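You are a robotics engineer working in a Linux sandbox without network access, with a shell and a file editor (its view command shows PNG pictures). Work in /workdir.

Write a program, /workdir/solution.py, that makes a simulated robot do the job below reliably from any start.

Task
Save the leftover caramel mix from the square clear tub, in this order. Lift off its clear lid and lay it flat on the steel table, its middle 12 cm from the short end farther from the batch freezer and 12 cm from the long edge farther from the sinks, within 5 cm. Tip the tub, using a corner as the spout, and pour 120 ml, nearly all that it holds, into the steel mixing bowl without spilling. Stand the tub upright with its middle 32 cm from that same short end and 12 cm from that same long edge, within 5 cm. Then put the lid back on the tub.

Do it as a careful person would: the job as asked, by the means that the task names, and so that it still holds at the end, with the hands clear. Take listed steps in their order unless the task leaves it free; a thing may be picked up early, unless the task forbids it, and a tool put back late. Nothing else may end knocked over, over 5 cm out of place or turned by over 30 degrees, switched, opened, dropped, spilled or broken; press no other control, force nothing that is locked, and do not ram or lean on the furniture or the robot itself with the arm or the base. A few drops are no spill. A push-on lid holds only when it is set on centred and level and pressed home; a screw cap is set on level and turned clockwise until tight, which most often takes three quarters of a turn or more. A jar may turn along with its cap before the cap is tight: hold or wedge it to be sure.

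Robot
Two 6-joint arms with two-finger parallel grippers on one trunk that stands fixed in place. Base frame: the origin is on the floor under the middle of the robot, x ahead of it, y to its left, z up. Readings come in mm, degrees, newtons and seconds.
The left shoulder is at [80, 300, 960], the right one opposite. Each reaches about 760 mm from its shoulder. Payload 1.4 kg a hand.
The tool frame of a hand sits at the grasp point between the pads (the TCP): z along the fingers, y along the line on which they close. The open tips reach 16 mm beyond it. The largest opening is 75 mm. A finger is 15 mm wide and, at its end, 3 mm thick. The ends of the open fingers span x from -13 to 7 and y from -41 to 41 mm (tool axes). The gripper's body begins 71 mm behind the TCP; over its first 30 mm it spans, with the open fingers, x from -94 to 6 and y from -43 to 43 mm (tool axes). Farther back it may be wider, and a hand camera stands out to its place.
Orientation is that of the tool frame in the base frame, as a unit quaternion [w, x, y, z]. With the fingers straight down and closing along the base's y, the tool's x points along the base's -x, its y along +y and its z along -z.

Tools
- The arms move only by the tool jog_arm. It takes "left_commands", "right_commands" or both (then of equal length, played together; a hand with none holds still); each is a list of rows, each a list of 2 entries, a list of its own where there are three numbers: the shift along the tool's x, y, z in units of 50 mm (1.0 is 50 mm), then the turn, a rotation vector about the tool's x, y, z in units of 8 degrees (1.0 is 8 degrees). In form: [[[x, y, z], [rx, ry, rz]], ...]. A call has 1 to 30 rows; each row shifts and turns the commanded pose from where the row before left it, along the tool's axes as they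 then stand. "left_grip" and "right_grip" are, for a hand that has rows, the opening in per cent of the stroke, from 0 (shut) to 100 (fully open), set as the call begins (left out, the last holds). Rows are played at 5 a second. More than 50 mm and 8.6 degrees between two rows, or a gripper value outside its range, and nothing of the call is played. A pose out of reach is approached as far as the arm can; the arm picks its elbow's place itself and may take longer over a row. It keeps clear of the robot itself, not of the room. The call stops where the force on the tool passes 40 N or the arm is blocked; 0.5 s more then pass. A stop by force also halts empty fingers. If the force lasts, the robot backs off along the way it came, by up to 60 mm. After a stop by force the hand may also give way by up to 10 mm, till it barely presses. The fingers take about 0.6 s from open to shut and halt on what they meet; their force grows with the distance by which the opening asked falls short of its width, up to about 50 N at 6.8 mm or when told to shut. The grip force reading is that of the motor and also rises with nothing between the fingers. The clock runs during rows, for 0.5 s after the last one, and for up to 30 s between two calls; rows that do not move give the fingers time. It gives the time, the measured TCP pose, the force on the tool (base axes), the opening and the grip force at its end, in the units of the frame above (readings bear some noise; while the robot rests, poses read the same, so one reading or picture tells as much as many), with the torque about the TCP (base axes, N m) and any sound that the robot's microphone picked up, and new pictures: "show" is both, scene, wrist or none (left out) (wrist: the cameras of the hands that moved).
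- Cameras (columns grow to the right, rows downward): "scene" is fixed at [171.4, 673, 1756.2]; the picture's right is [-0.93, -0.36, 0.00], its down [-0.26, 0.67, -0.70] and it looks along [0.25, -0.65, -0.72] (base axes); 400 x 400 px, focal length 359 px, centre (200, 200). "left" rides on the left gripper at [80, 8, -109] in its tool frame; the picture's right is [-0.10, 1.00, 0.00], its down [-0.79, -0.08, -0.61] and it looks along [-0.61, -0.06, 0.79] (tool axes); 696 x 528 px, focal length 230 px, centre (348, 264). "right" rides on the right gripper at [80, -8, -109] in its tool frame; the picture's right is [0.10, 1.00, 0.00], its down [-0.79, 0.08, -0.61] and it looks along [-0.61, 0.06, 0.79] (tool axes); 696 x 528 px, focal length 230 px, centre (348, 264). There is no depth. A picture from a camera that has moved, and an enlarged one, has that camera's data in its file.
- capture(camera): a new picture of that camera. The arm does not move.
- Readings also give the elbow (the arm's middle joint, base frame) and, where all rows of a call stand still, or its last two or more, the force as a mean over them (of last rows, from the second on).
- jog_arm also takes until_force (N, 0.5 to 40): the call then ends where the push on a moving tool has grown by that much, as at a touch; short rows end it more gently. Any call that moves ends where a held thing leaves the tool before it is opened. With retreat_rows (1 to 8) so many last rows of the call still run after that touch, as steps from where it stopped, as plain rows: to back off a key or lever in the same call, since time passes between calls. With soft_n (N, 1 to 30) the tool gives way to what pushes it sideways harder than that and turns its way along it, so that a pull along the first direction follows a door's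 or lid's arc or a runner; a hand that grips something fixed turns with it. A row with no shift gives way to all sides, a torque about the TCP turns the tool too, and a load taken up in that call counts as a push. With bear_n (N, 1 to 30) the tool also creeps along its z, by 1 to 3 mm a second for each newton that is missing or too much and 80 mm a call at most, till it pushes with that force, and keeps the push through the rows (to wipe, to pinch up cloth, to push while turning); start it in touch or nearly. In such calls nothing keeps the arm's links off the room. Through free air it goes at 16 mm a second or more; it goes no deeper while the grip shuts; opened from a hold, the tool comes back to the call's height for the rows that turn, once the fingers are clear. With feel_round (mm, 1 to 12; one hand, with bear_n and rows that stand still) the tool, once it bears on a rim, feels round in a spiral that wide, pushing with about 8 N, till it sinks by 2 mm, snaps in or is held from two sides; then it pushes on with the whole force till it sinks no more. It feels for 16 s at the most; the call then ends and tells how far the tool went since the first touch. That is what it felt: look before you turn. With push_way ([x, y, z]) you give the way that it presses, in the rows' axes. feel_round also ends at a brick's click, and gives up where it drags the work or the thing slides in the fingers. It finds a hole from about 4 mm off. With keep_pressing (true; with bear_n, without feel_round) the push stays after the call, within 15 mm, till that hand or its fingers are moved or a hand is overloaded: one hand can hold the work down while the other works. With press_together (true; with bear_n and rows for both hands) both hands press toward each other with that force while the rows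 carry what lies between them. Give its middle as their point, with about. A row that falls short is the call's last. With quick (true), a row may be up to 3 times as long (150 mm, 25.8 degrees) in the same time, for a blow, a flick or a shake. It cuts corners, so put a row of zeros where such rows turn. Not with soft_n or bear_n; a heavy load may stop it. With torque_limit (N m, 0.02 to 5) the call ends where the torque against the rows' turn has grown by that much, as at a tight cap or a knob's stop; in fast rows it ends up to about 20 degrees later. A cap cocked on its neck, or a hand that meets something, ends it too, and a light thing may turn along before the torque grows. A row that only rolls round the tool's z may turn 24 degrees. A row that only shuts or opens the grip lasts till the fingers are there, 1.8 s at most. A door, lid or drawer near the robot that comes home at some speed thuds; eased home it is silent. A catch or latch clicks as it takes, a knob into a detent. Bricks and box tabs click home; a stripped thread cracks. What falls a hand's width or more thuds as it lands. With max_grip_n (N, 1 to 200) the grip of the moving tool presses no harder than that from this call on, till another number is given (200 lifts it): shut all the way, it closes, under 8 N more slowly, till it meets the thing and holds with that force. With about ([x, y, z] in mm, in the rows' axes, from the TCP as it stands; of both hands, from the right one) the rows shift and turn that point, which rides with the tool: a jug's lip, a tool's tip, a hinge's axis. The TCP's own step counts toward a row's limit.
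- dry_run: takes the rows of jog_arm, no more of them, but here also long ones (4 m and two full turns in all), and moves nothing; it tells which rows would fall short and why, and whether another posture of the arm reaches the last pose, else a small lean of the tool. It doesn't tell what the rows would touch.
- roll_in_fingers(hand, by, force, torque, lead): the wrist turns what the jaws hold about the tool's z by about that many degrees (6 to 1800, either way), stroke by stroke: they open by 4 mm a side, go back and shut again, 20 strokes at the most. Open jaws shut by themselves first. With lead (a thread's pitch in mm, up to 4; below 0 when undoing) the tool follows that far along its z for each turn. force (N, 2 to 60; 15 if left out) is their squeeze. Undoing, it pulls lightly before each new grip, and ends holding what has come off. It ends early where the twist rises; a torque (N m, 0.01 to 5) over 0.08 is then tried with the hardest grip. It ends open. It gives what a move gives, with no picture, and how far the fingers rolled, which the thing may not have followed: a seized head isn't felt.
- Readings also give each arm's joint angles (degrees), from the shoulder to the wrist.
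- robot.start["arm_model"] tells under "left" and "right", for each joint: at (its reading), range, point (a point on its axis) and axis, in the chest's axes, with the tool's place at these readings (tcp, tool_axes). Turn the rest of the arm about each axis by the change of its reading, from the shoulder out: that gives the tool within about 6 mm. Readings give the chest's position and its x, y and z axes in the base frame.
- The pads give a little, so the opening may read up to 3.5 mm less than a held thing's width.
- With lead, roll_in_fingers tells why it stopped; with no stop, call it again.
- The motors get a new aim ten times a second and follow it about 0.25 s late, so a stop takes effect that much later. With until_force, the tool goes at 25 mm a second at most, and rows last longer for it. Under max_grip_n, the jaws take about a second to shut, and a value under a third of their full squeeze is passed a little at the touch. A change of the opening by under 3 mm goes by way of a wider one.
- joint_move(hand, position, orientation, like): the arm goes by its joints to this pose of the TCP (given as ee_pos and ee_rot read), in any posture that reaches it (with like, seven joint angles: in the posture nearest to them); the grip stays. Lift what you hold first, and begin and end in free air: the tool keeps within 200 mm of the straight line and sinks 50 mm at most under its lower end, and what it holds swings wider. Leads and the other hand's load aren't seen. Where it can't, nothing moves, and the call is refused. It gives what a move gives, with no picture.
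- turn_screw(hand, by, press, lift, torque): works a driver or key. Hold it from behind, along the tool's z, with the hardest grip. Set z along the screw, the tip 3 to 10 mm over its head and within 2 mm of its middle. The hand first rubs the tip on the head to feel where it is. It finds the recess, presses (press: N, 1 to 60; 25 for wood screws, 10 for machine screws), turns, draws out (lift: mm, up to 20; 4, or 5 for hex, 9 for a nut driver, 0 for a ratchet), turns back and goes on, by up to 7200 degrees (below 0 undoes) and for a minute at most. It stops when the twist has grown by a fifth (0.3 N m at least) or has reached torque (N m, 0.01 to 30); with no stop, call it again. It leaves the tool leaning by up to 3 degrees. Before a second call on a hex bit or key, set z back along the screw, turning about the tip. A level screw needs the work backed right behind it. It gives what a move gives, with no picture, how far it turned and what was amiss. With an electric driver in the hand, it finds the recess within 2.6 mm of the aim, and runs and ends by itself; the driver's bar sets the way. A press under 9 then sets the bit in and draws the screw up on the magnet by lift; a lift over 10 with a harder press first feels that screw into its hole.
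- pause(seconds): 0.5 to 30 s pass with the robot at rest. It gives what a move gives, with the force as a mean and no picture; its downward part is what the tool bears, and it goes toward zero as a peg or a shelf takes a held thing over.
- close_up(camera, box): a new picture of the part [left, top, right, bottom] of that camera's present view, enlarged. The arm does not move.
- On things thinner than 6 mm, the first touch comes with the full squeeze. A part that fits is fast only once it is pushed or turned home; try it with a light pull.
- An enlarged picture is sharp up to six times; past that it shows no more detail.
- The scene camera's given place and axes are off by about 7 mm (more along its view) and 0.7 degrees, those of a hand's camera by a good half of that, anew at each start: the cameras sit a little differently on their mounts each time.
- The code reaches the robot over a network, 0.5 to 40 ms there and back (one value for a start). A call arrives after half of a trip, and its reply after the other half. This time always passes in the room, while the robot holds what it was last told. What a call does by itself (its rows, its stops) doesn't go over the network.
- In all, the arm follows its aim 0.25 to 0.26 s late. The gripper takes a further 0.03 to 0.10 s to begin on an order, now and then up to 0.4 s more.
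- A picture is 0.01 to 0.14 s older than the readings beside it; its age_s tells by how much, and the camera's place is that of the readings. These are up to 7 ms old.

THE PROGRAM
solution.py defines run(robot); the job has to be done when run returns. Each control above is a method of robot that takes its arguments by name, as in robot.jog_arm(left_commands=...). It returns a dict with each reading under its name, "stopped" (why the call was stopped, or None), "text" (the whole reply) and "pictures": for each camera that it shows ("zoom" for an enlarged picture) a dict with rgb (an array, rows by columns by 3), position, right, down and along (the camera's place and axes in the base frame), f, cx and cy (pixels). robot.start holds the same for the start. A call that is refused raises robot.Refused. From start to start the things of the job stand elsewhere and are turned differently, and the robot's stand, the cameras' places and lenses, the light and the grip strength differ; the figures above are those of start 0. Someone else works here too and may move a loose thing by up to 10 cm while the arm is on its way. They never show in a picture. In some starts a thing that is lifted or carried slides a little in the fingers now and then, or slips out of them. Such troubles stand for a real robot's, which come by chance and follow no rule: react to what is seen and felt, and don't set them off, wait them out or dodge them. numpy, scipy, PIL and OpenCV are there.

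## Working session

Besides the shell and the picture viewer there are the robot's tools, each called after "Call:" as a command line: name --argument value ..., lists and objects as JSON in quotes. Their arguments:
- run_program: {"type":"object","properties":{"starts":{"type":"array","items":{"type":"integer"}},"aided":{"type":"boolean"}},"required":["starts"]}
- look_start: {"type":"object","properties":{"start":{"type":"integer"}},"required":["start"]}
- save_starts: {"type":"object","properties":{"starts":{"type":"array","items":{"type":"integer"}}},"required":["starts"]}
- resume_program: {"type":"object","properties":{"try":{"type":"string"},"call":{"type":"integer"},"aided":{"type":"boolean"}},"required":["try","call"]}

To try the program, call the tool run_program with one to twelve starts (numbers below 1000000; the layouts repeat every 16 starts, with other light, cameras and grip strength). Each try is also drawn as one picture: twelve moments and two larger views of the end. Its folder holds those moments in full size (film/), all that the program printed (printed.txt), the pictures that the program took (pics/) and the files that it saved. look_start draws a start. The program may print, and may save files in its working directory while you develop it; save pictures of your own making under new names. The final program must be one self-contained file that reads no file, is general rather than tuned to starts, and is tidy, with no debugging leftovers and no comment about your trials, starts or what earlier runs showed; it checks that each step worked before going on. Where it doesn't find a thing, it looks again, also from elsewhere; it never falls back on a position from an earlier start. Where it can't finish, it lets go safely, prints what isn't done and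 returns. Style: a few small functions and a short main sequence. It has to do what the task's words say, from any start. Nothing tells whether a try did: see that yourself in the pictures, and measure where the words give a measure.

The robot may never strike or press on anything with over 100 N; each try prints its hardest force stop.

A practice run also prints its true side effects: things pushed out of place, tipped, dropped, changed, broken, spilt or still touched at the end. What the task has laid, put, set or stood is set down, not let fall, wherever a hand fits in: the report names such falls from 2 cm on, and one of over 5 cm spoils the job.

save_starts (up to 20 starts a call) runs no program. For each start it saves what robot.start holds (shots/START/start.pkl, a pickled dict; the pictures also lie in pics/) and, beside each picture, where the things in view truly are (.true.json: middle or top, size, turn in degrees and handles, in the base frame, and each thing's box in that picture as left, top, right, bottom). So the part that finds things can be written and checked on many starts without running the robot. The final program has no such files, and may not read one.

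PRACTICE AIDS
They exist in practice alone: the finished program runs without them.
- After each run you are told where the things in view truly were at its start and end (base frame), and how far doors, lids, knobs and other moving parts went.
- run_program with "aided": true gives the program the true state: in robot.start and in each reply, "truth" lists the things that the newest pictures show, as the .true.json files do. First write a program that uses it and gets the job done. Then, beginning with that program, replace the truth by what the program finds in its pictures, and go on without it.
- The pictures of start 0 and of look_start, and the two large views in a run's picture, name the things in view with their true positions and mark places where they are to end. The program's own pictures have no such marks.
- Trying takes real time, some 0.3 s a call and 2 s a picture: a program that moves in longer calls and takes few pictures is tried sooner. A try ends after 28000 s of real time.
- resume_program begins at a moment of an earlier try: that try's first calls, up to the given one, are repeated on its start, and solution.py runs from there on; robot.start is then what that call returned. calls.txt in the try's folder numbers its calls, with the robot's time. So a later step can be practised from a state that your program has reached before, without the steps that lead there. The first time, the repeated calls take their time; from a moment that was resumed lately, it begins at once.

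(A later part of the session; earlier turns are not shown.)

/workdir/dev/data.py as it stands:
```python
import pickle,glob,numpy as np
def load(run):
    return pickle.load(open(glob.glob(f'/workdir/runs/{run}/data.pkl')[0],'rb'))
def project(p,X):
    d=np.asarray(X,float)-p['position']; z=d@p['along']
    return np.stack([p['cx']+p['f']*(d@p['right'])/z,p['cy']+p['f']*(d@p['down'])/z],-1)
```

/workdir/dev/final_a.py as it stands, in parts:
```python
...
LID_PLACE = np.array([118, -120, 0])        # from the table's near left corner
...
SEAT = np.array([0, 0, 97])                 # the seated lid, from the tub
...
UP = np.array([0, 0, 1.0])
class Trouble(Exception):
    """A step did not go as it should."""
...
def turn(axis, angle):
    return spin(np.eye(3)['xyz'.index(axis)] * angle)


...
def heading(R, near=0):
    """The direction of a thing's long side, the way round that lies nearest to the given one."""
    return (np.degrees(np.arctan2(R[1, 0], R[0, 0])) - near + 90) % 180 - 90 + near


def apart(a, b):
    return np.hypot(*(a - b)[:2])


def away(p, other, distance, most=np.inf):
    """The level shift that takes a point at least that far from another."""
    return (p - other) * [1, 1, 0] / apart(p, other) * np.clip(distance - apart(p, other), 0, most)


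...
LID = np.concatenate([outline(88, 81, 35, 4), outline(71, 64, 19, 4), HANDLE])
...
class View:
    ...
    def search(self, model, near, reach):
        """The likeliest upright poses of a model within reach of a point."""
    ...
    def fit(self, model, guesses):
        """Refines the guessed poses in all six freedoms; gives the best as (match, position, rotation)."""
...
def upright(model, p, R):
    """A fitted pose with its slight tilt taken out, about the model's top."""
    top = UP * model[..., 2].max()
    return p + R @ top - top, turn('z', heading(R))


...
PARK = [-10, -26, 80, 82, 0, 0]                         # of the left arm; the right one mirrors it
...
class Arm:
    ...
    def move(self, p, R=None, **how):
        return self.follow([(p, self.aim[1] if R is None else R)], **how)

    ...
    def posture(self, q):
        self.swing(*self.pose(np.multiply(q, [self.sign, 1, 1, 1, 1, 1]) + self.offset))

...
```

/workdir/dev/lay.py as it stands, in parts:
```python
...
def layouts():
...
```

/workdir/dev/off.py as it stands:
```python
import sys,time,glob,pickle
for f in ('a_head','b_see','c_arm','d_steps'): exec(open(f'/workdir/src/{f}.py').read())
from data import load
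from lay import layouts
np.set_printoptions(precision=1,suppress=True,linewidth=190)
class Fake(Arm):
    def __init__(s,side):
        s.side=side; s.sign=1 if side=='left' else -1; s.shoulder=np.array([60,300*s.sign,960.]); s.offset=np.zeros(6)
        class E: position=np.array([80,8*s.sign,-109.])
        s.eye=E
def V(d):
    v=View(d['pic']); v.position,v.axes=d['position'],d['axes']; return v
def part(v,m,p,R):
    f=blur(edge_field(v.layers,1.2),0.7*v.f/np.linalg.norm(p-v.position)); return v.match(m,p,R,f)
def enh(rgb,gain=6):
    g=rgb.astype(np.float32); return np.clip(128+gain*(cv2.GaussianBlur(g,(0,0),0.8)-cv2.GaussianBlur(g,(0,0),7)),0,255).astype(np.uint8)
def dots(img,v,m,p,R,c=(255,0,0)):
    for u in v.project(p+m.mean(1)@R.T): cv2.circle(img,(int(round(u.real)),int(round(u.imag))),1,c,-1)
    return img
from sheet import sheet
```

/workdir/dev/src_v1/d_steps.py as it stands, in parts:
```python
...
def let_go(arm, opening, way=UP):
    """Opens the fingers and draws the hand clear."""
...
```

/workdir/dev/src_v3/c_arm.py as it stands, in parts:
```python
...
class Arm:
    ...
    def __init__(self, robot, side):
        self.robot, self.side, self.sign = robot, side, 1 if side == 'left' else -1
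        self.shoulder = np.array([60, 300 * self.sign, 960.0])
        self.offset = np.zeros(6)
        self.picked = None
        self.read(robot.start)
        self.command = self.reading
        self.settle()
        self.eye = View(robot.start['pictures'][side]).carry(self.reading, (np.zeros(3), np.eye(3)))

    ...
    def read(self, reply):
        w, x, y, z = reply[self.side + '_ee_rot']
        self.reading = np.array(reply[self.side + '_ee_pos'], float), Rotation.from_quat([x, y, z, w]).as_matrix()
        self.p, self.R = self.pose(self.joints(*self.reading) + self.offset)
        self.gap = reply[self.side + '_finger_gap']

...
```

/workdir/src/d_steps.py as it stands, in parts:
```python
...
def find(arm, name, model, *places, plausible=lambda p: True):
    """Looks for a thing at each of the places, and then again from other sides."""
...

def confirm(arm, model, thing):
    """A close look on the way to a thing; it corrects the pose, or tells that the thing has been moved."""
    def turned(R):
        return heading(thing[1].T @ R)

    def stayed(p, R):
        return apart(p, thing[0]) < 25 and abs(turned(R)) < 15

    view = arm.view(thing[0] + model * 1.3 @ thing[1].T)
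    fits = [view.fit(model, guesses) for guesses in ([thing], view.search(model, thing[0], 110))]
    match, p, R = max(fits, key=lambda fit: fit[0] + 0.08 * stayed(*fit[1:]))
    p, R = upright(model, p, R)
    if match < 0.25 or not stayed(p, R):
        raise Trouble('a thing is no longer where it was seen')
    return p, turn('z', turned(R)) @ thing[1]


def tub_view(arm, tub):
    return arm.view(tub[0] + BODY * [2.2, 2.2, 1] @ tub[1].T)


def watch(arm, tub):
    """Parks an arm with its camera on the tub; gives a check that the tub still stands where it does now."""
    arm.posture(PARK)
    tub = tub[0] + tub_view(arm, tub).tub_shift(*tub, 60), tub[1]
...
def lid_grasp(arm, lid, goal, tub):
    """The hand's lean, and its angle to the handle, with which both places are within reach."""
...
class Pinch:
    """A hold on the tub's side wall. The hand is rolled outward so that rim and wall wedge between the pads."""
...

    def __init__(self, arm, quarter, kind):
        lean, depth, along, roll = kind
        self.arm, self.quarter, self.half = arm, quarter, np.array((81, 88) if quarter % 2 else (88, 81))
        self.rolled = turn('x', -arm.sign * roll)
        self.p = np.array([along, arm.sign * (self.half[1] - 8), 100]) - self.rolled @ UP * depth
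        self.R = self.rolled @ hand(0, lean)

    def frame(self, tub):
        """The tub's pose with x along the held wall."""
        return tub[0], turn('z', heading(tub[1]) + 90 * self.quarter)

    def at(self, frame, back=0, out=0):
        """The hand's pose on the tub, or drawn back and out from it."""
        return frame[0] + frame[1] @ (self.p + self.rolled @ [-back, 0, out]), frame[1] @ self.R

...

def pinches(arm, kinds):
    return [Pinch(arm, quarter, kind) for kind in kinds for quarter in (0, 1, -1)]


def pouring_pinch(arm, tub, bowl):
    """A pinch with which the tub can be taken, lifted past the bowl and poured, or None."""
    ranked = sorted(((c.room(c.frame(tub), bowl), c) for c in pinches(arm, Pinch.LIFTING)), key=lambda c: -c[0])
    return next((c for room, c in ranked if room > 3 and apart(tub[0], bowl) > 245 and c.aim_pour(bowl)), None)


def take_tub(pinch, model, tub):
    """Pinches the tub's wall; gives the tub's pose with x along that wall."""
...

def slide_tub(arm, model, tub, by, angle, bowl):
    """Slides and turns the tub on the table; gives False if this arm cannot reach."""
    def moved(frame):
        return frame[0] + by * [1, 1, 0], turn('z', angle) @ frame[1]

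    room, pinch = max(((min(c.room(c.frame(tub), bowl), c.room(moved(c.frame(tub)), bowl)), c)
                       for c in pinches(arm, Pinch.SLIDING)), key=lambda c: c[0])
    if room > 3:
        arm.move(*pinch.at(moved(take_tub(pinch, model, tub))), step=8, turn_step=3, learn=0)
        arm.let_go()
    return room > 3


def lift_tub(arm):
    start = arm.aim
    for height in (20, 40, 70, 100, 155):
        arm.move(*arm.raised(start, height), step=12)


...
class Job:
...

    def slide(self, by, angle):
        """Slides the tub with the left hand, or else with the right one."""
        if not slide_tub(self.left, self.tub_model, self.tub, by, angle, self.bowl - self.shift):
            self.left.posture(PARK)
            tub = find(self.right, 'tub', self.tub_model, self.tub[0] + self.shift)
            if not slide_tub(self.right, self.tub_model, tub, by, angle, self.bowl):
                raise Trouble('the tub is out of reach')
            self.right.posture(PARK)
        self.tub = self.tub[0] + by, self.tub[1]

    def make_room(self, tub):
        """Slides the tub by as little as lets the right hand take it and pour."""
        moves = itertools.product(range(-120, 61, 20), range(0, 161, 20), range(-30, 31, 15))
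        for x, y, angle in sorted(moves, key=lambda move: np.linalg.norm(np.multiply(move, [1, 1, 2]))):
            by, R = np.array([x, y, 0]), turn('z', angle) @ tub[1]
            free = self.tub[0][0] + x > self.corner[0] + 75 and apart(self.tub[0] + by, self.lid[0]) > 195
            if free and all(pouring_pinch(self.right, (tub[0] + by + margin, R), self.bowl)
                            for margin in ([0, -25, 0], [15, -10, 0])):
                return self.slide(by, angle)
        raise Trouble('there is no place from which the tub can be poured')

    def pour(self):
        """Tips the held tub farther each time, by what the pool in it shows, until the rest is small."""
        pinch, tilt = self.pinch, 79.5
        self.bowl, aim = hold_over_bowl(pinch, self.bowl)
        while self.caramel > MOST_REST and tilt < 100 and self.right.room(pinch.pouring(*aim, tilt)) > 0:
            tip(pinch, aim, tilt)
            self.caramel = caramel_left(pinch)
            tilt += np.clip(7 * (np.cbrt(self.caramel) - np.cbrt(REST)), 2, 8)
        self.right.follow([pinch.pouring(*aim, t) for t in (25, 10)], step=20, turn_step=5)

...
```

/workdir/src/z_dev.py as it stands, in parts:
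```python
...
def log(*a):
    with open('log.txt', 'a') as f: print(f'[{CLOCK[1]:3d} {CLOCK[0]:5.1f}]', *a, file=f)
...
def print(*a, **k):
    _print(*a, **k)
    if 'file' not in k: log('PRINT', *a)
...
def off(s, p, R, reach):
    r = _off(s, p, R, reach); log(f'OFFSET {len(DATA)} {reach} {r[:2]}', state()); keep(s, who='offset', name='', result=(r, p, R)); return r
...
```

```bash
cd /workdir && cp -r src dev/src_v4 && python - <<'E'
import re
f='src/d_steps.py'; s=open(f).read()
old=s[s.index('def confirm('):s.index('def tub_view(')]
new='''def confirm(arm, model, thing):
    """A close look on the way to a thing; it corrects the pose, or tells that the thing has been moved.

    Where a doubted thing has since been found at the same place again, that finding stands.
    """
    def turned(R):
        return heading(thing[1].T @ R)

    def stayed(p, R):
        return apart(p, thing[0]) < 25 and abs(turned(R)) < 15

    view = arm.view(thing[0] + model * 1.3 @ thing[1].T)
    fits = [view.fit(model, [guess]) for guess in (thing, *view.search(model, thing[0], 110))]
    match, p, R = max(fits, key=lambda fit: fit[0] + 0.08 * stayed(*fit[1:]) - (apart(fit[1], thing[0]) > 115))
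    p, R = upright(model, p, R)
    if match > 0.25 and stayed(p, R):
        return p, turn('z', turned(R)) @ thing[1]
    if apart(arm.doubted, thing[0]) < 10:
        return thing
    arm.doubted = thing[0]
    raise Trouble('a thing is no longer where it was seen')


'''
s=s.replace(old,new)
s=s.replace('''    def __init__(self, arm, quarter, kind):
        lean, depth, along, roll = kind
        self.arm, self.quarter, self.half = arm, quarter, np.array((81, 88) if quarter % 2 else (88, 81))
        self.rolled = turn('x', -arm.sign * roll)
        self.p = np.array([along, arm.sign * (self.half[1] - 8), 100]) - self.rolled @ UP * depth
''','''    def __init__(self, arm, side, quarter, kind):
        lean, depth, along, roll = kind
        self.arm, self.quarter, self.half = arm, quarter, np.array((81, 88) if quarter % 2 else (88, 81))
        self.rolled = turn('x', -side * roll)
        self.p = np.array([along, side * (self.half[1] - 8), 100]) - self.rolled @ UP * depth
''')
s=s.replace('''def pinches(arm, kinds):
    return [Pinch(arm, quarter, kind) for kind in kinds for quarter in (0, 1, -1)]
''','''def pinches(arm, side, kinds):
    return [Pinch(arm, side, quarter, kind) for kind in kinds for quarter in (0, 1, -1)]
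''')
s=s.replace("pinches(arm, Pinch.LIFTING)","pinches(arm, -1, Pinch.LIFTING)")
old=s[s.index('def slide_tub('):s.index('def lift_tub(')]
new='''def slid(tub, by, angle):
    return tub[0] + by * [1, 1, 0], turn('z', angle) @ tub[1]


def sliding_pinch(arm, tub, by, angle, bowl):
    """A pinch with which the tub can be slid and turned on the table, or None."""
    room, pinch = max(((min(c.room(c.frame(tub), bowl), c.room(slid(c.frame(tub), by, angle), bowl)), c)
                       for side in (arm.sign, -arm.sign) for c in pinches(arm, side, Pinch.SLIDING)), key=lambda c: c[0])
    return pinch if room > 3 else None


'''
s=s.replace(old,new)
open(f,'w').write(s)
f='src/c_arm.py'; s=open(f).read()
s=s.replace("        self.picked = None\n        self.read(robot.start)","        self.picked, self.doubted = None, np.zeros(3)\n        self.read(robot.start)")
open(f,'w').write(s)
E
cd dev && python lay.py; nproc; cat > t42.py <<'E'
exec(open('off.py').read())
from multiprocessing import Pool
class A:
    doubted=np.zeros(3)
    def __init__(s,v): s.v=v
    def view(s,p): return s.v
def one(run):
    out=[]
    try: D=load(run)
    except Exception: return out
    seen=set()
    for i,d in enumerate(D):
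        if 'confirm' in d['who'] and d['call'] not in seen and len(d['guesses'])==1:
            seen.add(d['call']); m=globals().get(d['name'])
            if m is None: continue
            thing=d['guesses'][0]; old=[e for e in D if e['call']==d['call'] and 'confirm' in e['who']]
            try: p,R=confirm(A(V(d)),m,thing); r=f'ok {p-thing[0]} {heading(thing[1].T@R):.0f}'
            except Trouble: r='MOVED'
            out.append(f"{run} {i} {d['name']} {r} | old "+' '.join(f"{e['result'][0]:.2f} {upright(m,*e['result'][1:3])[0]-thing[0]}" for e in old))
    return out
import os
runs=[r for r in sorted(os.listdir('../runs')) if r[:3] in ('020','021','022','023','024','025','027')]
with Pool(4) as P:
    for o in P.map(one,runs): print('\n'.join(o))
for v,thing in pickle.load(open('cases208.pkl','rb'))[1:]: print(confirm(A(v),LID,thing)[0]-thing[0])
E
OMP_NUM_THREADS=1 python t42.py | sed -E 's/ +/ /g'
```

```text
0 corner [380. 420.] tub [514.  12.] -9.0 bowl [ 530. -240.] d 253 goal [500. 100.] tub-goal [ 14. -88.] tub-corner [ 134. -408.] bowl-corner [ 150. -660.]
1 corner [530. 470.] tub [594.  71.] -178.0 bowl [ 639. -260.] d 334 goal [650. 150.] tub-goal [-56. -79.] tub-corner [  64. -399.] bowl-corner [ 109. -730.]
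2 corner [380. 420.] tub [509. -10.] -178.0 bowl [ 530. -240.] d 231 goal [500. 100.] tub-goal [   9. -110.] tub-corner [ 129. -430.] bowl-corner [ 150. -660.]
3 corner [330. 420.] tub [560.  54.] 175.0 bowl [ 440. -279.] d 354 goal [450. 100.] tub-goal [110. -46.] tub-corner [ 230. -366.] bowl-corner [ 110. -699.]
4 corner [480. 420.] tub [589. -56.] -10.0 bowl [ 586. -355.] d 299 goal [600. 100.] tub-goal [ -11. -156.] tub-corner [ 109. -476.] bowl-corner [ 106. -775.]
5 corner [330. 420.] tub [558.  53.] 4.0 bowl [ 439. -251.] d 326 goal [450. 100.] tub-goal [108. -47.] tub-corner [ 228. -367.] bowl-corner [ 109. -671.]
6 corner [330. 370.] tub [430. -33.] 172.0 bowl [ 442. -298.] d 265 goal [450.  50.] tub-goal [-20. -83.] tub-corner [ 100. -403.] bowl-corner [ 112. -668.]
7 corner [380. 470.] tub [452.  83.] 173.0 bowl [ 485. -267.] d 352 goal [500. 150.] tub-goal [-48. -67.] tub-corner [  72. -387.] bowl-corner [ 105. -737.]
8 corner [480. 420.] tub [614.   4.] 91.0 bowl [ 595. -320.] d 325 goal [600. 100.] tub-goal [ 14. -96.] tub-corner [ 134. -416.] bowl-corner [ 115. -740.]
9 corner [380. 420.] tub [555.  -7.] -174.0 bowl [ 495. -253.] d 253 goal [500. 100.] tub-goal [  55. -107.] tub-corner [ 175. -427.] bowl-corner [ 115. -673.]
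10 corner [380. 420.] tub [470.   3.] 1.0 bowl [ 490. -293.] d 297 goal [500. 100.] tub-goal [-30. -97.] tub-corner [  90. -417.] bowl-corner [ 110. -713.]
11 corner [380. 420.] tub [458.  20.] 4.0 bowl [ 530. -240.] d 270 goal [500. 100.] tub-goal [-42. -80.] tub-corner [  78. -400.] bowl-corner [ 150. -660.]
12 corner [380. 420.] tub [566. -16.] -82.0 bowl [ 490. -297.] d 291 goal [500. 100.] tub-goal [  66. -116.] tub-corner [ 186. -436.] bowl-corner [ 110. -717.]
13 corner [330. 470.] tub [515.  88.] 175.0 bowl [ 445. -277.] d 372 goal [450. 150.] tub-goal [ 65. -62.] tub-corner [ 185. -382.] bowl-corner [ 115. -747.]
14 corner [380. 420.] tub [459.  -5.] 175.0 bowl [ 530. -240.] d 245 goal [500. 100.] tub-goal [ -41. -105.] tub-corner [  79. -425.] bowl-corner [ 150. -660.]
15 corner [380. 420.] tub [617.  35.] -174.0 bowl [ 530. -240.] d 288 goal [500. 100.] tub-goal [117. -65.] tub-corner [ 237. -385.] bowl-corner [ 150. -660.]
2
020_start2 4 LID ok [-0.6 -2.5 1.3] -0 | old 0.57 [-0.6 -2.5 1.3] 0.57 [-0.6 -2.5 1.3]
020_start2 12 FULL_TUB ok [ 3.7 -1.1 -1.2] 1 | old 0.43 [-0.3 -0.2 1.1] 0.43 [ 3.7 -1.1 -1.2]
020_start2 19 FULL_TUB ok [ 3.3 -1.2 0.1] 1 | old 0.48 [ 3.3 -1.2 0.1] 0.48 [ 3.3 -1.2 0.1]
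020_start2 26 FULL_TUB ok [-0.1 -1.7 2.6] -0 | old 0.54 [-0.1 -1.7 2.6] 0.54 [-0. -1.7 2.6]
020_start2 34 LID ok [ 2. -2. 2.] 0 | old 0.59 [ 2. -2. 2.] 0.59 [ 2. -2. 2.]
020_start4 4 LID ok [-6. -1.8 -1.9] -0 | old 0.44 [-5.3 -2. -2.3] 0.44 [-6. -1.8 -1.9]
020_start4 15 LID ok [-1.4 -0.1 -1.8] 1 | old 0.58 [-1.4 -0.1 -1.8] 0.58 [-1.4 -0.1 -1.8]
020_start4 23 FULL_TUB ok [-3.2 -2.6 0.3] -1 | old 0.49 [-3.2 -2.6 0.3] 0.48 [-2.9 -2.8 0.2]
020_start4 31 LID ok [-0.4 -0.7 0.8] 0 | old 0.60 [-0.3 -0.7 0.8] 0.60 [-0.3 -0.7 0.8]
020_start5 4 LID ok [-0.5 3.3 -0. ] 1 | old 0.47 [-0.5 3.3 -0. ] 0.47 [-0.5 3.3 -0. ]
020_start5 12 FULL_TUB ok [-0.7 -3.6 3.5] -1 | old 0.55 [-0.6 -3.5 3.4] 0.56 [-2.2 -3.8 4. ]
020_start5 20 LID ok [0.2 0.5 4. ] 0 | old 0.55 [0.2 0.5 4. ] 0.55 [0.2 0.5 4. ]
020_start8 4 LID ok [-2.3 0.9 -4.3] 0 | old 0.50 [-2.3 0.9 -4.3] 0.48 [-2.3 3.5 -4. ]
020_start8 12 FULL_TUB ok [-3. -7.4 4.1] 1 | old 0.46 [-3. -7.4 4.1] 0.45 [-1. -9.7 4.1]
020_start8 20 LID ok [-1.1 0. 0.3] 0 | old 0.54 [-1.1 0. 0.3] 0.54 [-1.2 0. 0.4]

022_start0 4 LID ok [-3.6 -0.4 0.3] 0 | old 0.51 [-3.9 -0.4 0.4] 0.52 [-3.6 -0.4 0.3]
022_start0 12 FULL_TUB ok [-3.4 6.2 -2.1] 0 | old 0.47 [-3.3 6.2 -2. ] 0.48 [-3.4 6.2 -2.1]
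022_start0 20 LID ok [-2. -1.4 0.6] 0 | old 0.59 [-2. -1.4 0.6] 0.59 [-2. -1.4 0.6]
022_start1 4 LID ok [-2.1 -0.5 -0.6] 0 | old 0.58 [ 0.5 -0.2 -0.5] 0.58 [-2.1 -0.5 -0.6]
022_start1 12 FULL_TUB ok [-1.6 -1. 3.2] -1 | old 0.51 [-1.7 -1.1 3.2] 0.51 [ 0.8 -0.1 1.8]
022_start1 20 LID ok [-0.1 0.5 2.9] 0 | old 0.56 [-0.1 0.5 2.9] 0.56 [-0.1 0.5 2.8]
022_start3 4 LID ok [-1.1 -2.5 -0. ] -1 | old 0.47 [-1.1 -2.6 -0.1] 0.48 [-1.1 -2.5 -0. ]
022_start3 12 FULL_TUB ok [ 2.5 -3. 1.6] -0 | old 0.46 [-1.6 -2.8 2.1] 0.47 [ 2.5 -3. 1.6]
022_start3 20 LID ok [-0.4 -1.9 1.2] 0 | old 0.56 [-0.3 -1.9 1.1] 0.56 [-0.4 -1.9 1.2]
022_start6 4 LID ok [2. 0.7 1.6] 1 | old 0.52 [2.1 0.7 1.5] 0.53 [2. 0.7 1.6]
022_start6 12 FULL_TUB ok [-2.7 -2.4 -0.1] 1 | old 0.52 [-2.7 -2.4 -0.1] 0.51 [-3.6 -2.3 0. ]
022_start6 20 LID ok [3.6 1.2 2.7] 0 | old 0.57 [3.6 1.2 2.7] 0.58 [3.6 1.2 2.7]
022_start7 4 LID ok [-3.8 -3.9 -0.3] -0 | old 0.62 [-4.1 -3.9 -0.2] 0.62 [-3.8 -3.9 -0.3]
022_start7 12 FULL_TUB ok [-4. -2.7 -0.3] 1 | old 0.52 [-4. -2.7 -0.3] 0.52 [-5.2 -2.8 0.3]
022_start7 20 LID ok [-1.1 -0.2 0.3] 0 | old 0.59 [-1.1 -0.2 0.3] 0.59 [-1.1 -0.2 0.3]
022_start9 4 LID ok [-0.9 -7.2 -1.4] 0 | old 0.45 [-0.9 -7.2 -1.4] 0.50 [133.9 -44.1 -0.2]
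022_start9 12 FULL_TUB ok [-0. -2.9 -0.6] -1 | old 0.44 [-0. -2.9 -0.6] 0.44 [-2.4 -3. -0.7]
022_start9 19 FULL_TUB ok [-3.8 -8.3 1.3] -1 | old 0.52 [-3.8 -8.7 2.6] 0.54 [-3.8 -8.3 1.3]
022_start9 26 FULL_TUB ok [-1. -7.8 2. ] -0 | old 0.47 [-1. -7.8 2. ] 0.46 [ 1.6 -7.2 0.9]
022_start9 34 LID ok [-1.2 1. -0.3] 0 | old 0.59 [-1.2 1. -0.3] 0.59 [-1.2 1. -0.3]
023_start10 4 LID ok [-1.1 3.2 1.1] -0 | old 0.54 [-1.1 3.3 1.1] 0.54 [-1.1 3.2 1.1]
023_start10 12 FULL_TUB ok [ 2.2 -4.8 1.2] -1 | old 0.48 [ 2.2 -4.8 1.2] 0.48 [ 2. -4.8 1.2]
023_start10 22 LID ok [ 2.5 -0.3 2.5] 0 | old 0.57 [ 2.5 -0.3 2.5] 0.58 [ 2.5 -0.3 2.5]
023_start10 27 LID ok [-0.1 1.6 -2.4] 0 | old 0.46 [-0.1 1.6 -2.4] 0.45 [-0. 1.5 -2.5]
023_start10 31 LID ok [0.6 0.6 0.5] -0 | old 0.37 [0.8 0.6 0.4] 0.37 [0.6 0.6 0.5]
023_start10 35 LID ok [0.7 2.1 0.5] 0 | old 0.41 [0.7 2.1 0.5] 0.41 [0.7 2.1 0.5]
023_start10 39 LID ok [1.6 2.1 0.9] 0 | old 0.42 [1.6 2.1 0.9] 0.40 [-4.2 4.1 1.1]
023_start10 43 LID ok [0.9 1.5 0. ] 0 | old 0.47 [0.9 1.5 0. ] 0.47 [1. 1.5 0.1]
023_start10 47 LID ok [-1.8 -0.3 2. ] 1 | old 0.41 [-0.6 -0.8 0.5] 0.44 [-1.8 -0.3 2. ]
023_start11 4 LID ok [0.9 1.6 2. ] 0 | old 0.55 [1. 1.6 2. ] 0.55 [0.9 1.6 2. ]
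023_start11 12 FULL_TUB ok [ 2.8 -4.5 5. ] -0 | old 0.47 [-0.6 -5.4 5.7] 0.47 [-0.6 -5.3 5.6]
023_start11 20 LID ok [-0.5 -0.8 3.1] 0 | old 0.58 [-0.5 -0.8 3.1] 0.58 [-0.5 -0.8 3.1]
023_start11 25 LID ok [ 2.2 -2.3 -0.9] -0 | old 0.43 [-0.1 -1.3 -1. ] 0.44 [ 2.2 -2.3 -0.9]
023_start11 29 LID ok [-1. -0.1 -0.2] -0 | old 0.39 [-1. -0.1 -0.2] 0.37 [-0.6 -0.3 -1. ]
023_start11 45 LID ok [-5.5 1.7 -1.2] -0 | old 0.33 [-1. 0.1 -1. ] 0.38 [-5.5 1.7 -1.2]
023_start11 61 LID ok [-1.7 0.9 -1.1] -1 | old 0.38 [-1.7 0.9 -1.1] 0.38 [-1.8 0.8 -1.2]
023_start11 77 LID ok [ 0.7 0.7 -3.9] 1 | old 0.39 [ 0.6 0.9 -3.9] 0.41 [ 0.7 0.7 -3.9]
023_start11 90 LID ok [-2.3 -0.9 -0.4] -0 | old 0.40 [-2.3 -0.9 -0.4] 0.39 [-2.2 -1. -0.3]
023_start12 4 LID ok [ 6.6 1.2 -2.3] -1 | old 0.47 [ 6.6 1.2 -2.3] 0.47 [ 6.4 1.2 -2.4]
023_start12 12 FULL_TUB ok [ -3.4 -11.2 -4.4] 1 | old 0.42 [ -3.4 -11.2 -4.4] 0.42 [-13. -2.8 1.9]
023_start12 19 FULL_TUB ok [-2.9 -8.7 -2. ] 0 | old 0.43 [-2.9 -8.7 -2. ] 0.39 [ -7.1 -11. -2.9]
023_start12 26 FULL_TUB ok [ 3.5 -1.5 3.4] 0 | old 0.52 [ 0.3 -2.4 3.2] 0.53 [ 3.5 -1.5 3.4]
023_start12 34 LID ok [-1.9 -1.3 -2.9] 0 | old 0.59 [-1.9 -1.3 -2.9] 0.58 [-2. -1.3 -2.9]
023_start12 41 LID ok [-1.8 -2.7 -3.6] 0 | old 0.56 [-1.8 -2.7 -3.6] 0.56 [-1.8 -2.7 -3.6]
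023_start12 46 LID ok [ 6.1 2.8 -5.8] -0 | old 0.46 [ 5.9 3.1 -5.4] 0.46 [ 6.1 2.9 -5.7]
023_start12 50 LID ok [0.3 9.3 0.7] 0 | old 0.43 [0.3 9.3 0.7] 0.42 [0.4 9.3 0.6]
023_start12 54 LID ok [ 2.2 4.5 -1.5] -1 | old 0.41 [ 2.1 4.4 -1.6] 0.42 [-7.6 16.1 -1.1]
023_start12 58 LID ok [ 4. 4.8 -3.6] -1 | old 0.39 [ 4. 4.8 -3.6] 0.38 [ 1.8 7.5 -3.9]
023_start12 62 LID ok [-4.4 7.2 3.3] -0 | old 0.44 [-4.4 7.2 3.3] 0.44 [-4.3 7.2 3.3]
023_start12 66 LID ok [0.6 5.2 3.3] -1 | old 0.41 [0.6 5.2 3.3] 0.41 [-2. 9.4 3.4]
023_start13 4 LID ok [-3.7 -4. -0.5] -0 | old 0.57 [-3.7 -4. -0.5] 0.56 [-3.4 -4. -0.7]
023_start13 12 FULL_TUB ok [-6.2 0.2 6. ] -1 | old 0.53 [-4.9 0. 5.5] 0.55 [-6.2 0.2 6. ]
023_start13 20 LID ok [ 0.5 -1.2 -0.6] 0 | old 0.55 [ 0.5 -1.2 -0.6] 0.55 [ 0.6 -1.2 -0.6]
023_start13 25 LID ok [-0.4 0.7 -0.3] -0 | old 0.43 [-0.4 0.7 -0.3] 0.42 [-0.3 0.6 -0.4]
023_start13 29 LID ok [ 0.3 0.3 -1.2] -0 | old 0.35 [ 0.4 0.4 -1.1] 0.36 [ 0.3 0.3 -1.2]
023_start13 33 LID ok [-2.1 -1. -0.5] 0 | old 0.38 [-2.1 -1. -0.5] 0.37 [-2.1 -0.7 -0.4]
023_start13 37 LID ok [-0.3 1.5 -0.2] 0 | old 0.33 [-0.3 1.5 -0.2] 0.32 [-0.4 1.4 -0.2]
023_start13 41 LID ok [ 0.2 0.8 -0.1] 0 | old 0.39 [ 0.2 0.8 -0.1] 0.39 [-0.1 0.8 -0. ]
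023_start13 45 LID ok [ 0.1 0. -1.2] -0 | old 0.34 [-0.2 -0.1 -1.2] 0.34 [ 0.1 0. -1.2]
023_start14 4 LID ok [-0.8 -1. 2.3] 1 | old 0.58 [-0.9 -0.9 2.4] 0.58 [-0.8 -1. 2.3]
023_start14 12 FULL_TUB ok [-3.7 -1. 0.9] -1 | old 0.53 [-2.7 -0.7 0.3] 0.53 [-3.7 -1. 0.9]
023_start14 23 LID ok [-0.4 -0.7 2.1] 0 | old 0.57 [-0.4 -0.7 2.2] 0.57 [-0.4 -0.7 2.2]
023_start14 28 LID ok [ 1.6 -1.4 -0.2] 0 | old 0.47 [ 1.6 -1.4 -0.2] 0.47 [ 2.6 -1.5 -0.2]
023_start14 32 LID ok [ 0.1 -1. -0.6] -0 | old 0.42 [-0.1 -1. -0.6] 0.42 [ 0.1 -1. -0.6]
023_start14 36 LID ok [-1.2 -0.5 -0.6] -0 | old 0.38 [-1.2 -0.5 -0.6] 0.37 [-1.2 -0.5 -0.7]
023_start14 52 LID ok [-1.2 1.3 0.9] -0 | old 0.42 [-1.1 1.3 0.8] 0.42 [-1.2 1.3 0.9]
023_start14 68 LID ok [-1.5 1.2 -1.9] -0 | old 0.41 [-1.5 1.2 -1.9] 0.40 [-1.5 1.1 -2. ]
023_start14 72 LID ok [-3.3 -1.8 0.6] 0 | old 0.45 [-1.6 -2.7 0.3] 0.46 [-3.3 -1.8 0.6]
023_start15 4 LID ok [-1. -4.1 -0.2] 0 | old 0.51 [-1. -4.1 -0.2] 0.51 [-1. -4.1 -0.2]
023_start15 12 FULL_TUB ok [ 2.3 -4. 1.2] 0 | old 0.54 [ 2.3 -4. 1.2] 0.52 [-0.4 -3.8 1.7]
023_start15 20 LID ok [ 0.9 -1.6 0.4] 0 | old 0.59 [ 0.9 -1.6 0.4] 0.59 [ 0.9 -1.6 0.4]
023_start15 25 LID ok [-1.6 -1.3 0.8] 0 | old 0.53 [-1.6 -1.3 0.8] 0.53 [-1.2 -1.3 0.6]
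023_start15 30 LID ok [ 0.4 1.4 -1.3] 0 | old 0.43 [ 0.4 1.4 -1.3] 0.42 [ 1.4 1.5 -2.2]
023_start15 34 LID ok [-1.9 -1.8 -0.3] 0 | old 0.40 [-1.9 -1.8 -0.4] 0.40 [-1.9 -1.8 -0.3]
023_start15 40 LID ok [-0.4 -2.1 0.4] 1 | old 0.38 [-0.7 -2.2 0.5] 0.40 [-0.4 -2.1 0.4]
023_start15 44 LID ok [ 2. -0.3 -0.5] -0 | old 0.37 [ 1.6 0.1 -0.4] 0.39 [ 1.9 -0.3 -0.5]
023_start15 60 LID ok [-0.3 0.8 -2.1] -1 | old 0.39 [-0.3 0.8 -2.1] 0.38 [-0.4 0.8 -2.1]
023_start15 73 LID ok [ 0.6 1. -1.1] -0 | old 0.36 [ 0.9 1.1 -1.3] 0.36 [ 0.6 1. -1.1]
024_start100 4 LID ok [ 0.6 -1.5 0.8] -0 | old 0.55 [ 0.5 -1.4 0.9] 0.55 [ 0.6 -1.5 0.8]
024_start100 12 FULL_TUB ok [-4.2 -3.8 -1.7] 1 | old 0.46 [-4.1 -3.8 -1.8] 0.46 [-4.1 -3.8 -1.7]
024_start100 20 LID ok [ 0.2 -1.6 0.5] 0 | old 0.56 [ 0.1 -1.7 0.4] 0.56 [ 0.2 -1.6 0.5]
024_start100 26 LID ok [1.2 0.2 0.2] -0 | old 0.38 [1.2 0.2 0.2] 0.38 [1.1 0.1 0.2]
024_start100 31 LID ok [-0.3 0. 0.7] 1 | old 0.55 [-0.3 0. 0.7] 0.55 [-0.3 -0. 0.6]
024_start101 4 LID ok [-0.6 -3.5 -1.4] 1 | old 0.50 [-0.6 -3.5 -1.4] 0.50 [-0.6 -3.5 -1.4]
024_start101 12 FULL_TUB ok [-3.3 -3. 2.6] -2 | old 0.55 [-3.1 -2.8 2.5] 0.55 [-3.3 -3. 2.6]
024_start101 20 LID ok [-0.7 -0.4 0.6] 0 | old 0.54 [-0.7 -0.4 0.6] 0.54 [-0.7 -0.5 0.6]
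024_start102 4 LID ok [-3.7 0.5 -0.1] 1 | old 0.53 [-3.4 0.5 -0.3] 0.54 [-3.7 0.5 -0.1]
024_start102 12 FULL_TUB ok [-3.2 -6.8 2. ] 0 | old 0.55 [-2.7 -6.9 1.8] 0.55 [-3.2 -6.8 2. ]
024_start102 20 LID ok [0.9 0.8 1.6] 0 | old 0.57 [0.8 0.8 1.6] 0.58 [0.9 0.8 1.6]
024_start103 4 LID ok [-4.2 -2.8 0.4] 0 | old 0.57 [-4.2 -2.8 0.4] 0.56 [-4.3 -2.8 0.4]
024_start103 12 FULL_TUB ok [-4. 3.5 -5. ] 0 | old 0.52 [-1.6 3.1 -4.9] 0.55 [-4. 3.5 -5. ]
024_start103 20 FULL_TUB ok [-3.1 4.8 -4.1] 1 | old 0.55 [-3.1 4.8 -4.1] 0.55 [-4. 4.4 -3.6]
024_start103 28 LID ok [-0.4 -0. -0.6] -0 | old 0.59 [-0.4 -0. -0.6] 0.58 [-0.5 -0.1 -0.6]
024_start104 4 LID ok [-0.1 2. -0.3] -0 | old 0.50 [-0.8 2.3 0.1] 0.49 [ 0.2 3.7 -0.4]
024_start104 12 FULL_TUB ok [-3.8 -9.2 -0.3] 1 | old 0.43 [-3.8 -9.2 -0.3] 0.37 [-8.3 -4.5 -0.6]
024_start104 20 LID ok [-0.4 -0.2 0.4] 0 | old 0.59 [-0.4 -0.2 0.4] 0.59 [-0.4 -0.2 0.4]
024_start105 4 LID ok [-3.9 -4.4 -1.7] 0 | old 0.44 [-3.9 -4.4 -1.7] 0.44 [-4. -4.3 -1.7]
024_start105 12 FULL_TUB ok [-0.6 -3.1 -1.4] 0 | old 0.44 [-0.6 -3.1 -1.4] 0.43 [-7.8 -3.5 -1. ]
024_start105 19 FULL_TUB ok [ 0.1 -3.1 0.6] 0 | old 0.49 [-1.9 -3. 1.5] 0.50 [ 0.1 -3.1 0.6]
024_start105 27 LID ok [ 0. 0.6 -0.7] 0 | old 0.60 [ 0. 0.6 -0.7] 0.60 [ 0. 0.6 -0.7]
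024_start105 34 LID ok [-0.5 1. -2.4] 0 | old 0.57 [-0.5 1. -2.4] 0.57 [-0.6 1. -2.4]
024_start106 4 LID ok [0.7 2.6 3. ] 0 | old 0.54 [0.8 2.5 2.9] 0.54 [0.7 2.6 3. ]
024_start106 12 FULL_TUB ok [ 5.5 -8.7 4.8] -1 | old 0.21 [-2.1 -1.1 0.9] 0.51 [ 5.5 -8.7 4.8]
024_start106 20 LID ok [ 1.7 -1.3 2.6] 0 | old 0.57 [ 1.8 -1.3 2.6] 0.57 [ 1.7 -1.3 2.6]
024_start107 4 LID ok [ 1.4 -3.6 1. ] 0 | old 0.63 [ 1.4 -3.6 0.9] 0.63 [ 1.4 -3.6 1. ]
024_start107 12 FULL_TUB ok [-6.6 1.6 -2. ] -1 | old 0.46 [-6.6 1.6 -2. ] 0.46 [-6.6 1.6 -2.1]
024_start107 20 LID ok [-1.3 -0.8 0.7] 0 | old 0.63 [-1.3 -0.8 0.7] 0.63 [-1.3 -0.8 0.7]
024_start108 4 LID ok [ 0.5 -12.5 -3.1] -0 | old 0.42 [-0.2 0.4 -0.6] 0.43 [ 0.5 -12.4 -3.1]
024_start108 12 FULL_TUB ok [2.9 4.8 0.4] 0 | old 0.48 [2.3 4.2 0.7] 0.48 [2.9 4.8 0.4]
024_start108 19 FULL_TUB ok [ -0.3 -10.7 2.2] 1 | old 0.51 [ -0.3 -10.7 2.2] 0.51 [ 0. -11. 2.]
024_start108 27 LID ok [ 0.2 -0.8 2. ] 1 | old 0.56 [ 0.2 -0.8 2. ] 0.57 [ 0.2 -0.8 2. ]
024_start109 4 LID ok [-2.3 -4.6 -1.1] 0 | old 0.57 [-2.3 -4.6 -1.1] 0.56 [-2.1 -4.6 -1.2]
024_start109 12 FULL_TUB ok [-5.5 -6.6 8.6] 1 | old 0.42 [-11.6 -5.8 5.6] 0.47 [ 2.4 -7.2 5.2]
024_start109 20 LID ok [-1.7 -0.5 -1.2] 0 | old 0.58 [-1.7 -0.5 -1.2] 0.58 [-1.7 -0.5 -1.3]
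024_start109 27 LID ok [-1.4 -1.2 -1.7] 0 | old 0.61 [-1.4 -1.2 -1.7] 0.62 [173.2 -34.1 -17.2]
024_start110 4 LID ok [-1.9 -2.3 0.4] 1 | old 0.60 [-1.9 -2.3 0.4] 0.60 [-2. -2.2 0.4]
024_start110 14 FULL_TUB ok [ 1.7 -2. 4.2] -0 | old 0.47 [-1.2 -0.8 2.3] 0.51 [ 1.7 -2. 4.2]
024_start110 25 LID ok [ 0.7 -0.4 1.1] 0 | old 0.58 [ 0.7 -0.4 1.1] 0.58 [ 0.7 -0.4 1.1]
024_start111 6 LID ok [-0.9 -5.6 -0.2] 0 | old 0.50 [-0.9 -5.6 -0.3] 0.50 [-0.9 -5.6 -0.2]
024_start111 14 FULL_TUB ok [ 2.4 -5. 0.3] 0 | old 0.54 [ 2.4 -5. 0.3] 0.53 [ 1.3 -5. 0.8]
024_start111 22 LID ok [-1. -1.1 -0.5] 0 | old 0.58 [-1. -1.1 -0.5] 0.58 [-0.9 -1.1 -0.5]
025_start10 4 LID ok [-0.8 3.9 1.5] 0 | old 0.54 [-0.7 3.9 1.4] 0.54 [-0.9 3.9 1.5]
025_start10 12 FULL_TUB ok [ 2.7 -5.3 0.5] -1 | old 0.47 [ 2.7 -5.2 0.5] 0.47 [ 2.7 -5.3 0.5]
025_start10 20 FULL_TUB ok [ 2.3 -6.2 -0.1] -1 | old 0.48 [ 1.6 -6.1 0. ] 0.49 [ 2.3 -6.2 -0.1]
025_start10 28 FULL_TUB ok [ 0.2 -6.2 0.7] -1 | old 0.47 [-0.4 -6.4 1.3] 0.48 [ 0.2 -6.2 0.7]
025_start10 36 FULL_TUB ok [ 1. -6.1 -0.1] -1 | old 0.49 [ 1.3 -6.2 -0.2] 0.49 [ 1.1 -6.1 -0.2]
025_start10 44 FULL_TUB ok [ 1. -5.9 0.6] -1 | old 0.50 [-0.7 -6.2 1.4] 0.51 [ 1. -5.9 0.6]
025_start10 52 FULL_TUB ok [ 0.5 -6.3 1.2] -0 | old 0.51 [ 0.5 -6.3 1.2] 0.50 [ 1.2 -6.4 0.9]
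025_start5 4 LID ok [-0.4 2.6 -0.3] 1 | old 0.48 [-0.5 2.6 -0.2] 0.48 [-0.4 2.6 -0.3]
025_start5 12 FULL_TUB ok [-2.8 -4. 4.8] 0 | old 0.54 [-2.4 -4.2 4.7] 0.55 [-2.8 -3.9 4.8]
027_start208 4 LID ok [0.1 1.2 2.5] 1 | old 0.53 [0.2 1. 2.4] 0.54 [0.1 1.2 2.5]
027_start208 12 FULL_TUB ok [ 0.7 -1.1 -4. ] 1 | old 0.41 [ 0.7 -1.1 -4. ] 0.39 [-3.8 0.8 -0.6]
027_start208 19 FULL_TUB ok [-2.3 3. 0.3] 0 | old 0.49 [-3.8 2.8 1.2] 0.50 [-2.3 3. 0.3]
027_start208 27 LID ok [-0.3 -1.3 0.6] 0 | old 0.57 [-0.3 -1.3 0.6] 0.57 [-0.3 -1.3 0.6]
027_start212 4 LID ok [-3.4 -4.6 1.9] -1 | old 0.55 [-3.4 -4.6 1.9] 0.51 [-1.6 -5.5 0.5]
027_start212 12 FULL_TUB ok [-4.7 -5. -2.7] 1 | old 0.46 [-4.7 -5. -2.7] 0.44 [-5.3 -4.6 -2.7]
027_start212 20 LID ok [-0.6 -1.4 -1.3] 0 | old 0.54 [-0.6 -1.4 -1.3] 0.54 [-0.7 -1.4 -1.3]
027_start213 4 LID ok [ 2.7 1.2 -0.2] 1 | old 0.47 [ 2.7 1.2 -0.2] 0.47 [ 2.7 1.2 -0.2]
027_start213 12 FULL_TUB ok [ 0.6 -3.6 2.1] -0 | old 0.52 [-3.1 -3.4 2.4] 0.53 [ 0.6 -3.6 2.1]
027_start213 20 LID ok [ 1. -0.2 4.2] 0 | old 0.55 [ 1. -0.2 4.2] 0.56 [ 1. -0.2 4.2]
027_start216 4 LID ok [0.4 3.9 1.3] 1 | old 0.50 [ 3.9 -2.4 -5.5] 0.50 [0.5 3.9 1.3]
027_start216 36 FULL_TUB ok [-0.1 -4.7 -1. ] 0 | old 0.45 [ 0.2 -4.5 -1.2] 0.45 [-0.1 -4.7 -1. ]
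027_start217 4 LID ok [-0.4 -0.4 2.2] 1 | old 0.48 [-0.4 -0.4 2.2] 0.48 [-0.4 -0.4 2.2]
027_start217 12 FULL_TUB ok [-0.5 2.2 -0.3] 0 | old 0.47 [-0.5 2.2 -0.3] 0.47 [-0.4 2.2 -0.2]
027_start217 19 FULL_TUB ok [-2.8 -4.1 -0.8] 0 | old 0.48 [-3.6 -3.8 -0.5] 0.48 [-2.8 -4.1 -0.8]
027_start217 27 LID ok [ 0.1 -0. 3.5] 0 | old 0.58 [0.2 0. 3.5] 0.58 [ 0.1 -0. 3.5]
[-1.2 1. -1.8]
[-2.4 0.9 -0.5]
```

```bash
cd /workdir && python - <<'E'
f='src/d_steps.py'; s=open(f).read()
old=s[s.index('def sliding_pinch('):s.index('def lift_tub(')]
new='''def sliding_pinch(arm, tub, by, angle, bowl):
    """A pinch with which the tub can be slid and turned on the table, or None. The arm's own side goes first."""
    for side in (arm.sign, -arm.sign):
        room, pinch = max(((min(c.room(c.frame(tub), bowl), c.room(slid(c.frame(tub), by, angle), bowl)), c)
                           for c in pinches(arm, side, Pinch.SLIDING)), key=lambda c: c[0])
        if room > 3:
            return pinch
    return None


'''
s=s.replace(old,new)
old=s[s.index('    def slide(self'):s.index('    def pour(self')]
new='''    def slide(self, by, angle):
        """Slides the tub with the left hand, or else with the right one."""
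        tub, pinch = self.tub, sliding_pinch(self.left, self.tub, by, angle, self.bowl - self.shift)
        if not pinch:
            self.left.posture(PARK)
            tub = find(self.right, 'tub', self.tub_model, self.tub[0] + self.shift)
            pinch = sliding_pinch(self.right, tub, by, angle, self.bowl)
        if not pinch:
            raise Trouble('the tub is out of reach')
        pinch.arm.move(*pinch.at(slid(take_tub(pinch, self.tub_model, tub), by, angle)), step=8, turn_step=3, learn=0)
        pinch.arm.let_go()
        self.right.posture(PARK)
        self.tub = slid(self.tub, by, angle)

    def make_room(self, tub):
        """Slides the tub by as little as lets the right hand take it and pour."""
        moves = itertools.product(range(-160, 61, 20), range(-60, 161, 20), range(-45, 46, 15))
        for x, y, angle in sorted(moves, key=lambda move: np.linalg.norm(np.multiply(move, [1, 1, 2]))):
            by = np.array([x, y, 0])
            if (self.tub[0][0] + x > self.corner[0] + 75 and apart(self.tub[0] + by, self.lid[0]) > 195
                    and all(pouring_pinch(self.right, slid(tub, by + margin, angle), self.bowl)
                            for margin in ([0, -25, 0], [15, -10, 0]))
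                    and (sliding_pinch(self.left, self.tub, by, angle, self.bowl - self.shift)
                         or sliding_pinch(self.right, tub, by, angle, self.bowl))):
                return self.slide(by, angle)
        raise Trouble('there is no place from which the tub can be poured')

'''
s=s.replace(old,new)
open(f,'w').write(s)
E
cd dev && cat > t43.py <<'E'
exec(open('/workdir/dev/off.py').read())
from multiprocessing import Pool
L=layouts()
class J(Job):
    def __init__(s,l,rng,mode):
        s.left,s.right=Fake('left'),Fake('right'); s.corner=l['corner']; s.shift=np.zeros(3); s.log=[]
        for a in (s.left,s.right): a.offset=np.r_[0,0,0,rng.uniform(-5,5,3)]
        s.tub=(l['tub']+np.r_[rng.normal(0,7,2),0],turn('z',l['yaw']+rng.normal(0,2))); s.bowl=l['bowl']+np.r_[rng.normal(0,7,2),0]
        s.lid=(l['corner']+LID_PLACE,np.eye(3))
        def mv(p,ok):
            for _ in range(100):
                a,r=rng.uniform(0,6.28),rng.uniform(25,100); q=p+[r*np.cos(a),r*np.sin(a),0]
                if ok(q): return q
        if mode=='tub0': s.tub=(mv(s.tub[0],lambda q:q[0]>s.corner[0]+70 and apart(q,s.bowl)>225),turn('z',rng.normal(0,8))@s.tub[1])
        s.mode,s.mv,s.rng=mode,mv,rng
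    def slide(s,by,angle):
        c=sliding_pinch(s.left,s.tub,by,angle,s.bowl) or sliding_pinch(s.right,s.tub,by,angle,s.bowl)
        if not c: raise Trouble('slide out of reach')
        s.log.append(f"{c.arm.side[0]}{'' if c.p[1]*c.arm.sign>0 else '*'}{[int(b) for b in by[:2]]}{angle:.0f}"); s.tub=slid(s.tub,by,angle)
    def go(s):
        goal=s.corner+LID_PLACE; goal=goal+away(goal,s.tub[0],190,30),np.eye(3)
        lean,skew=lid_grasp(s.left,(s.tub[0]+SEAT,s.tub[1]),goal,s.tub[0]); s.lid=goal
        if skew: s.log.append(f'skew{skew}'); s.tub=s.tub[0],turn('z',skew*s.rng.choice([1,1,0.5,0]))@s.tub[1]
        if s.mode=='bowl': s.bowl=s.mv(s.bowl,lambda q:q[0]>s.corner[0]+70 and apart(q,s.tub[0])>225)
        if s.mode=='tub1': s.tub=(s.mv(s.tub[0],lambda q:q[0]>s.corner[0]+70 and apart(q,s.bowl)>225 and apart(q,s.lid[0])>175),turn('z',s.rng.normal(0,8))@s.tub[1])
        for _ in range(3):
            c=pouring_pinch(s.right,s.tub,s.bowl)
            if c: return c
            s.make_room(s.tub)
        raise Trouble('loop')
def one(a):
    k,mode=a; rng=np.random.default_rng(k); j=J(L[k%16],rng,mode); t=time.time()
    try: j.go(); r='ok'
    except Trouble as e: r=str(e)
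    return k,mode,r,j.log,j.tub[0][:2],round(heading(j.tub[1])),j.bowl[:2],round(time.time()-t,1)
if __name__=='__main__':
    n=int(sys.argv[1])
    with Pool(2) as P:
        for mode in sys.argv[2:]:
            R=P.map(one,[(k,mode) for k in range(n)],4)
            bad=[r for r in R if r[2]!='ok']; print(mode,'fail',len(bad),'of',n,'slides',sum(any(x[0] in 'lr' for x in r[3]) for r in R),'opp',sum(any('*' in x for x in r[3]) for r in R),'max t',max(r[-1] for r in R))
            for r in bad[:14]: print('   ',r[0]%16,*r[2:])
            if mode=='none':
                for s in range(16): print(s,sorted(set(' '.join(r[3]) for r in R if r[0]%16==s))[:5])
E
OMP_NUM_THREADS=1 timeout 570 python t43.py 160 none bowl
```

```text
none fail 5 of 160 slides 66 opp 1 max t 0.3
    12 loop ['skew15', 'l[40, 0]15', 'l[0, 0]0', 'l[0, 0]0'] [601.6 -25.2] -52 [ 497.  -297.2] 0.2
    8 loop ['skew40', 'l[0, 0]0', 'l[0, 0]0', 'l[0, 0]0'] [621.   11.8] -48 [ 598.1 -324.2] 0.1
    12 loop ['skew15', 'l[0, -20]15', 'l[0, 0]0', 'l[0, 0]0'] [560.8 -36.3] -53 [ 488.5 -299.8] 0.1
    8 loop ['skew40', 'l[0, 0]0', 'l[0, 0]0', 'l[0, 0]0'] [629.3   2. ] -50 [ 591.8 -312.7] 0.1
    12 loop ['skew15', 'l[40, -20]15', 'l[0, 0]0', 'l[0, 0]0'] [600.  -45.7] -54 [ 470.5 -288.6] 0.2
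0 ['', 'l[-20, 20]0', 'l[-20, 40]0', 'l[0, 20]-15', 'l[0, 40]0']
1 ['']
2 ['l[-20, 40]-15', 'l[-40, 40]-15', 'l[0, 40]-15']
3 ['']
4 ['', 'skew-10', 'skew-5']
5 ['']
6 ['', 'l[-20, 20]-15', 'l[-20, 20]0', 'l[0, 20]-15']
7 ['']
8 ['skew35', 'skew35 l[-20, 20]0', 'skew35 l[0, -20]0', 'skew35 l[0, 0]-15', 'skew40']
9 ['l[-20, 40]-30', 'l[-40, 60]-15', 'l[0, 40]-15', 'l[0, 60]-15', 'l[40, 60]-15']
10 ['']
11 ['', 'l[0, 20]-15', 'l[0, 40]0']
12 ['skew10 l[0, 40]-15', 'skew15', 'skew15 l[0, -20]15 l[0, 0]0 l[0, 0]0', 'skew15 l[0, 0]15', 'skew15 l[0, 20]-15']
13 ['']
14 ['', 'l[0, 20]-15', 'l[0, 40]-15', 'l[0, 40]0', 'l[0, 60]0']
15 ['', 'l[0, 40]0', 'skew-10 l[0, 40]0', 'skew-15 l[0, 40]-15', 'skew-15 l[0, 40]0']
bowl fail 3 of 160 slides 53 opp 6 max t 0.5
    8 loop ['skew40', 'l[0, 0]0', 'l[0, 0]0', 'l[0, 0]0'] [621.   11.8] -48 [ 574.1 -378.1] 0.1
    12 loop ['skew15', 'l[40, -20]15', 'l[0, 0]0', 'l[0, 0]0'] [600.8 -36.3] -53 [ 476.2 -275.6] 0.2
    8 loop ['skew40', 'l[0, 0]0', 'l[0, 0]0', 'l[0, 0]0'] [629.3   2. ] -50 [ 594.8 -399.6] 0.1
```

```bash
cd /workdir && python - <<'E'
f='src/d_steps.py'; s=open(f).read()
s=s.replace('''                    and all(pouring_pinch(self.right, slid(tub, by + margin, angle), self.bowl)
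                            for margin in ([0, -25, 0], [15, -10, 0]))
''','''                    and all(pouring_pinch(self.right, slid(tub, by + [dx, dy, 0], angle + twist), self.bowl)
                            for dx, dy, twist in ((0, 0, 0), (0, -25, 0), (15, -10, 0), (0, 5, -5), (0, 0, 5)))
''')
open(f,'w').write(s)
E
cd dev; OMP_NUM_THREADS=1 timeout 570 python t43.py 320 none bowl tub0 tub1
```

```text
none fail 0 of 320 slides 133 opp 9 max t 0.5
0 ['', 'l[-20, 20]0', 'l[-20, 40]0', 'l[-20, 60]0', 'l[-40, 20]0']
1 ['']
2 ['l[-20, 20]-15', 'l[-20, 40]-15', 'l[-40, 40]-15', 'l[0, 40]-15', 'l[0, 60]-15']
3 ['']
4 ['', 'skew-10', 'skew-5']
5 ['']
6 ['', 'l[-20, 20]-15', 'l[-20, 20]0', 'l[0, 20]-15']
7 ['']
8 ['skew30', 'skew35', 'skew35 l*[0, 0]15', 'skew35 l[-20, -20]0', 'skew35 l[0, 0]-15']
9 ['l[-20, 40]-30', 'l[-40, 40]-30', 'l[-40, 60]-15', 'l[0, 40]-15', 'l[0, 60]-15']
10 ['', 'l[-20, 20]0']
11 ['', 'l[0, 20]-15', 'l[0, 40]0', 'l[20, 20]-15']
12 ['skew10 l*[0, 0]30', 'skew10 l[0, 40]-15', 'skew15', 'skew15 l*[0, 0]30', 'skew15 l[0, 20]-15']
13 ['']
14 ['', 'l[0, 20]-15', 'l[0, 40]-15', 'l[0, 40]0', 'l[0, 60]0']
15 ['', 'l[0, 40]0', 'skew-10 l[0, 20]-15', 'skew-10 l[0, 40]0', 'skew-15 l[0, 40]-15']
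bowl fail 0 of 320 slides 96 opp 9 max t 0.7
tub0 fail 0 of 320 slides 116 opp 5 max t 0.8
tub1 fail 1 of 320 slides 117 opp 5 max t 16.0
    4 there is no place from which the tub can be poured ['skew-5'] [683.7 -90.6] -17 [ 586.3 -345.2] 16.0
```

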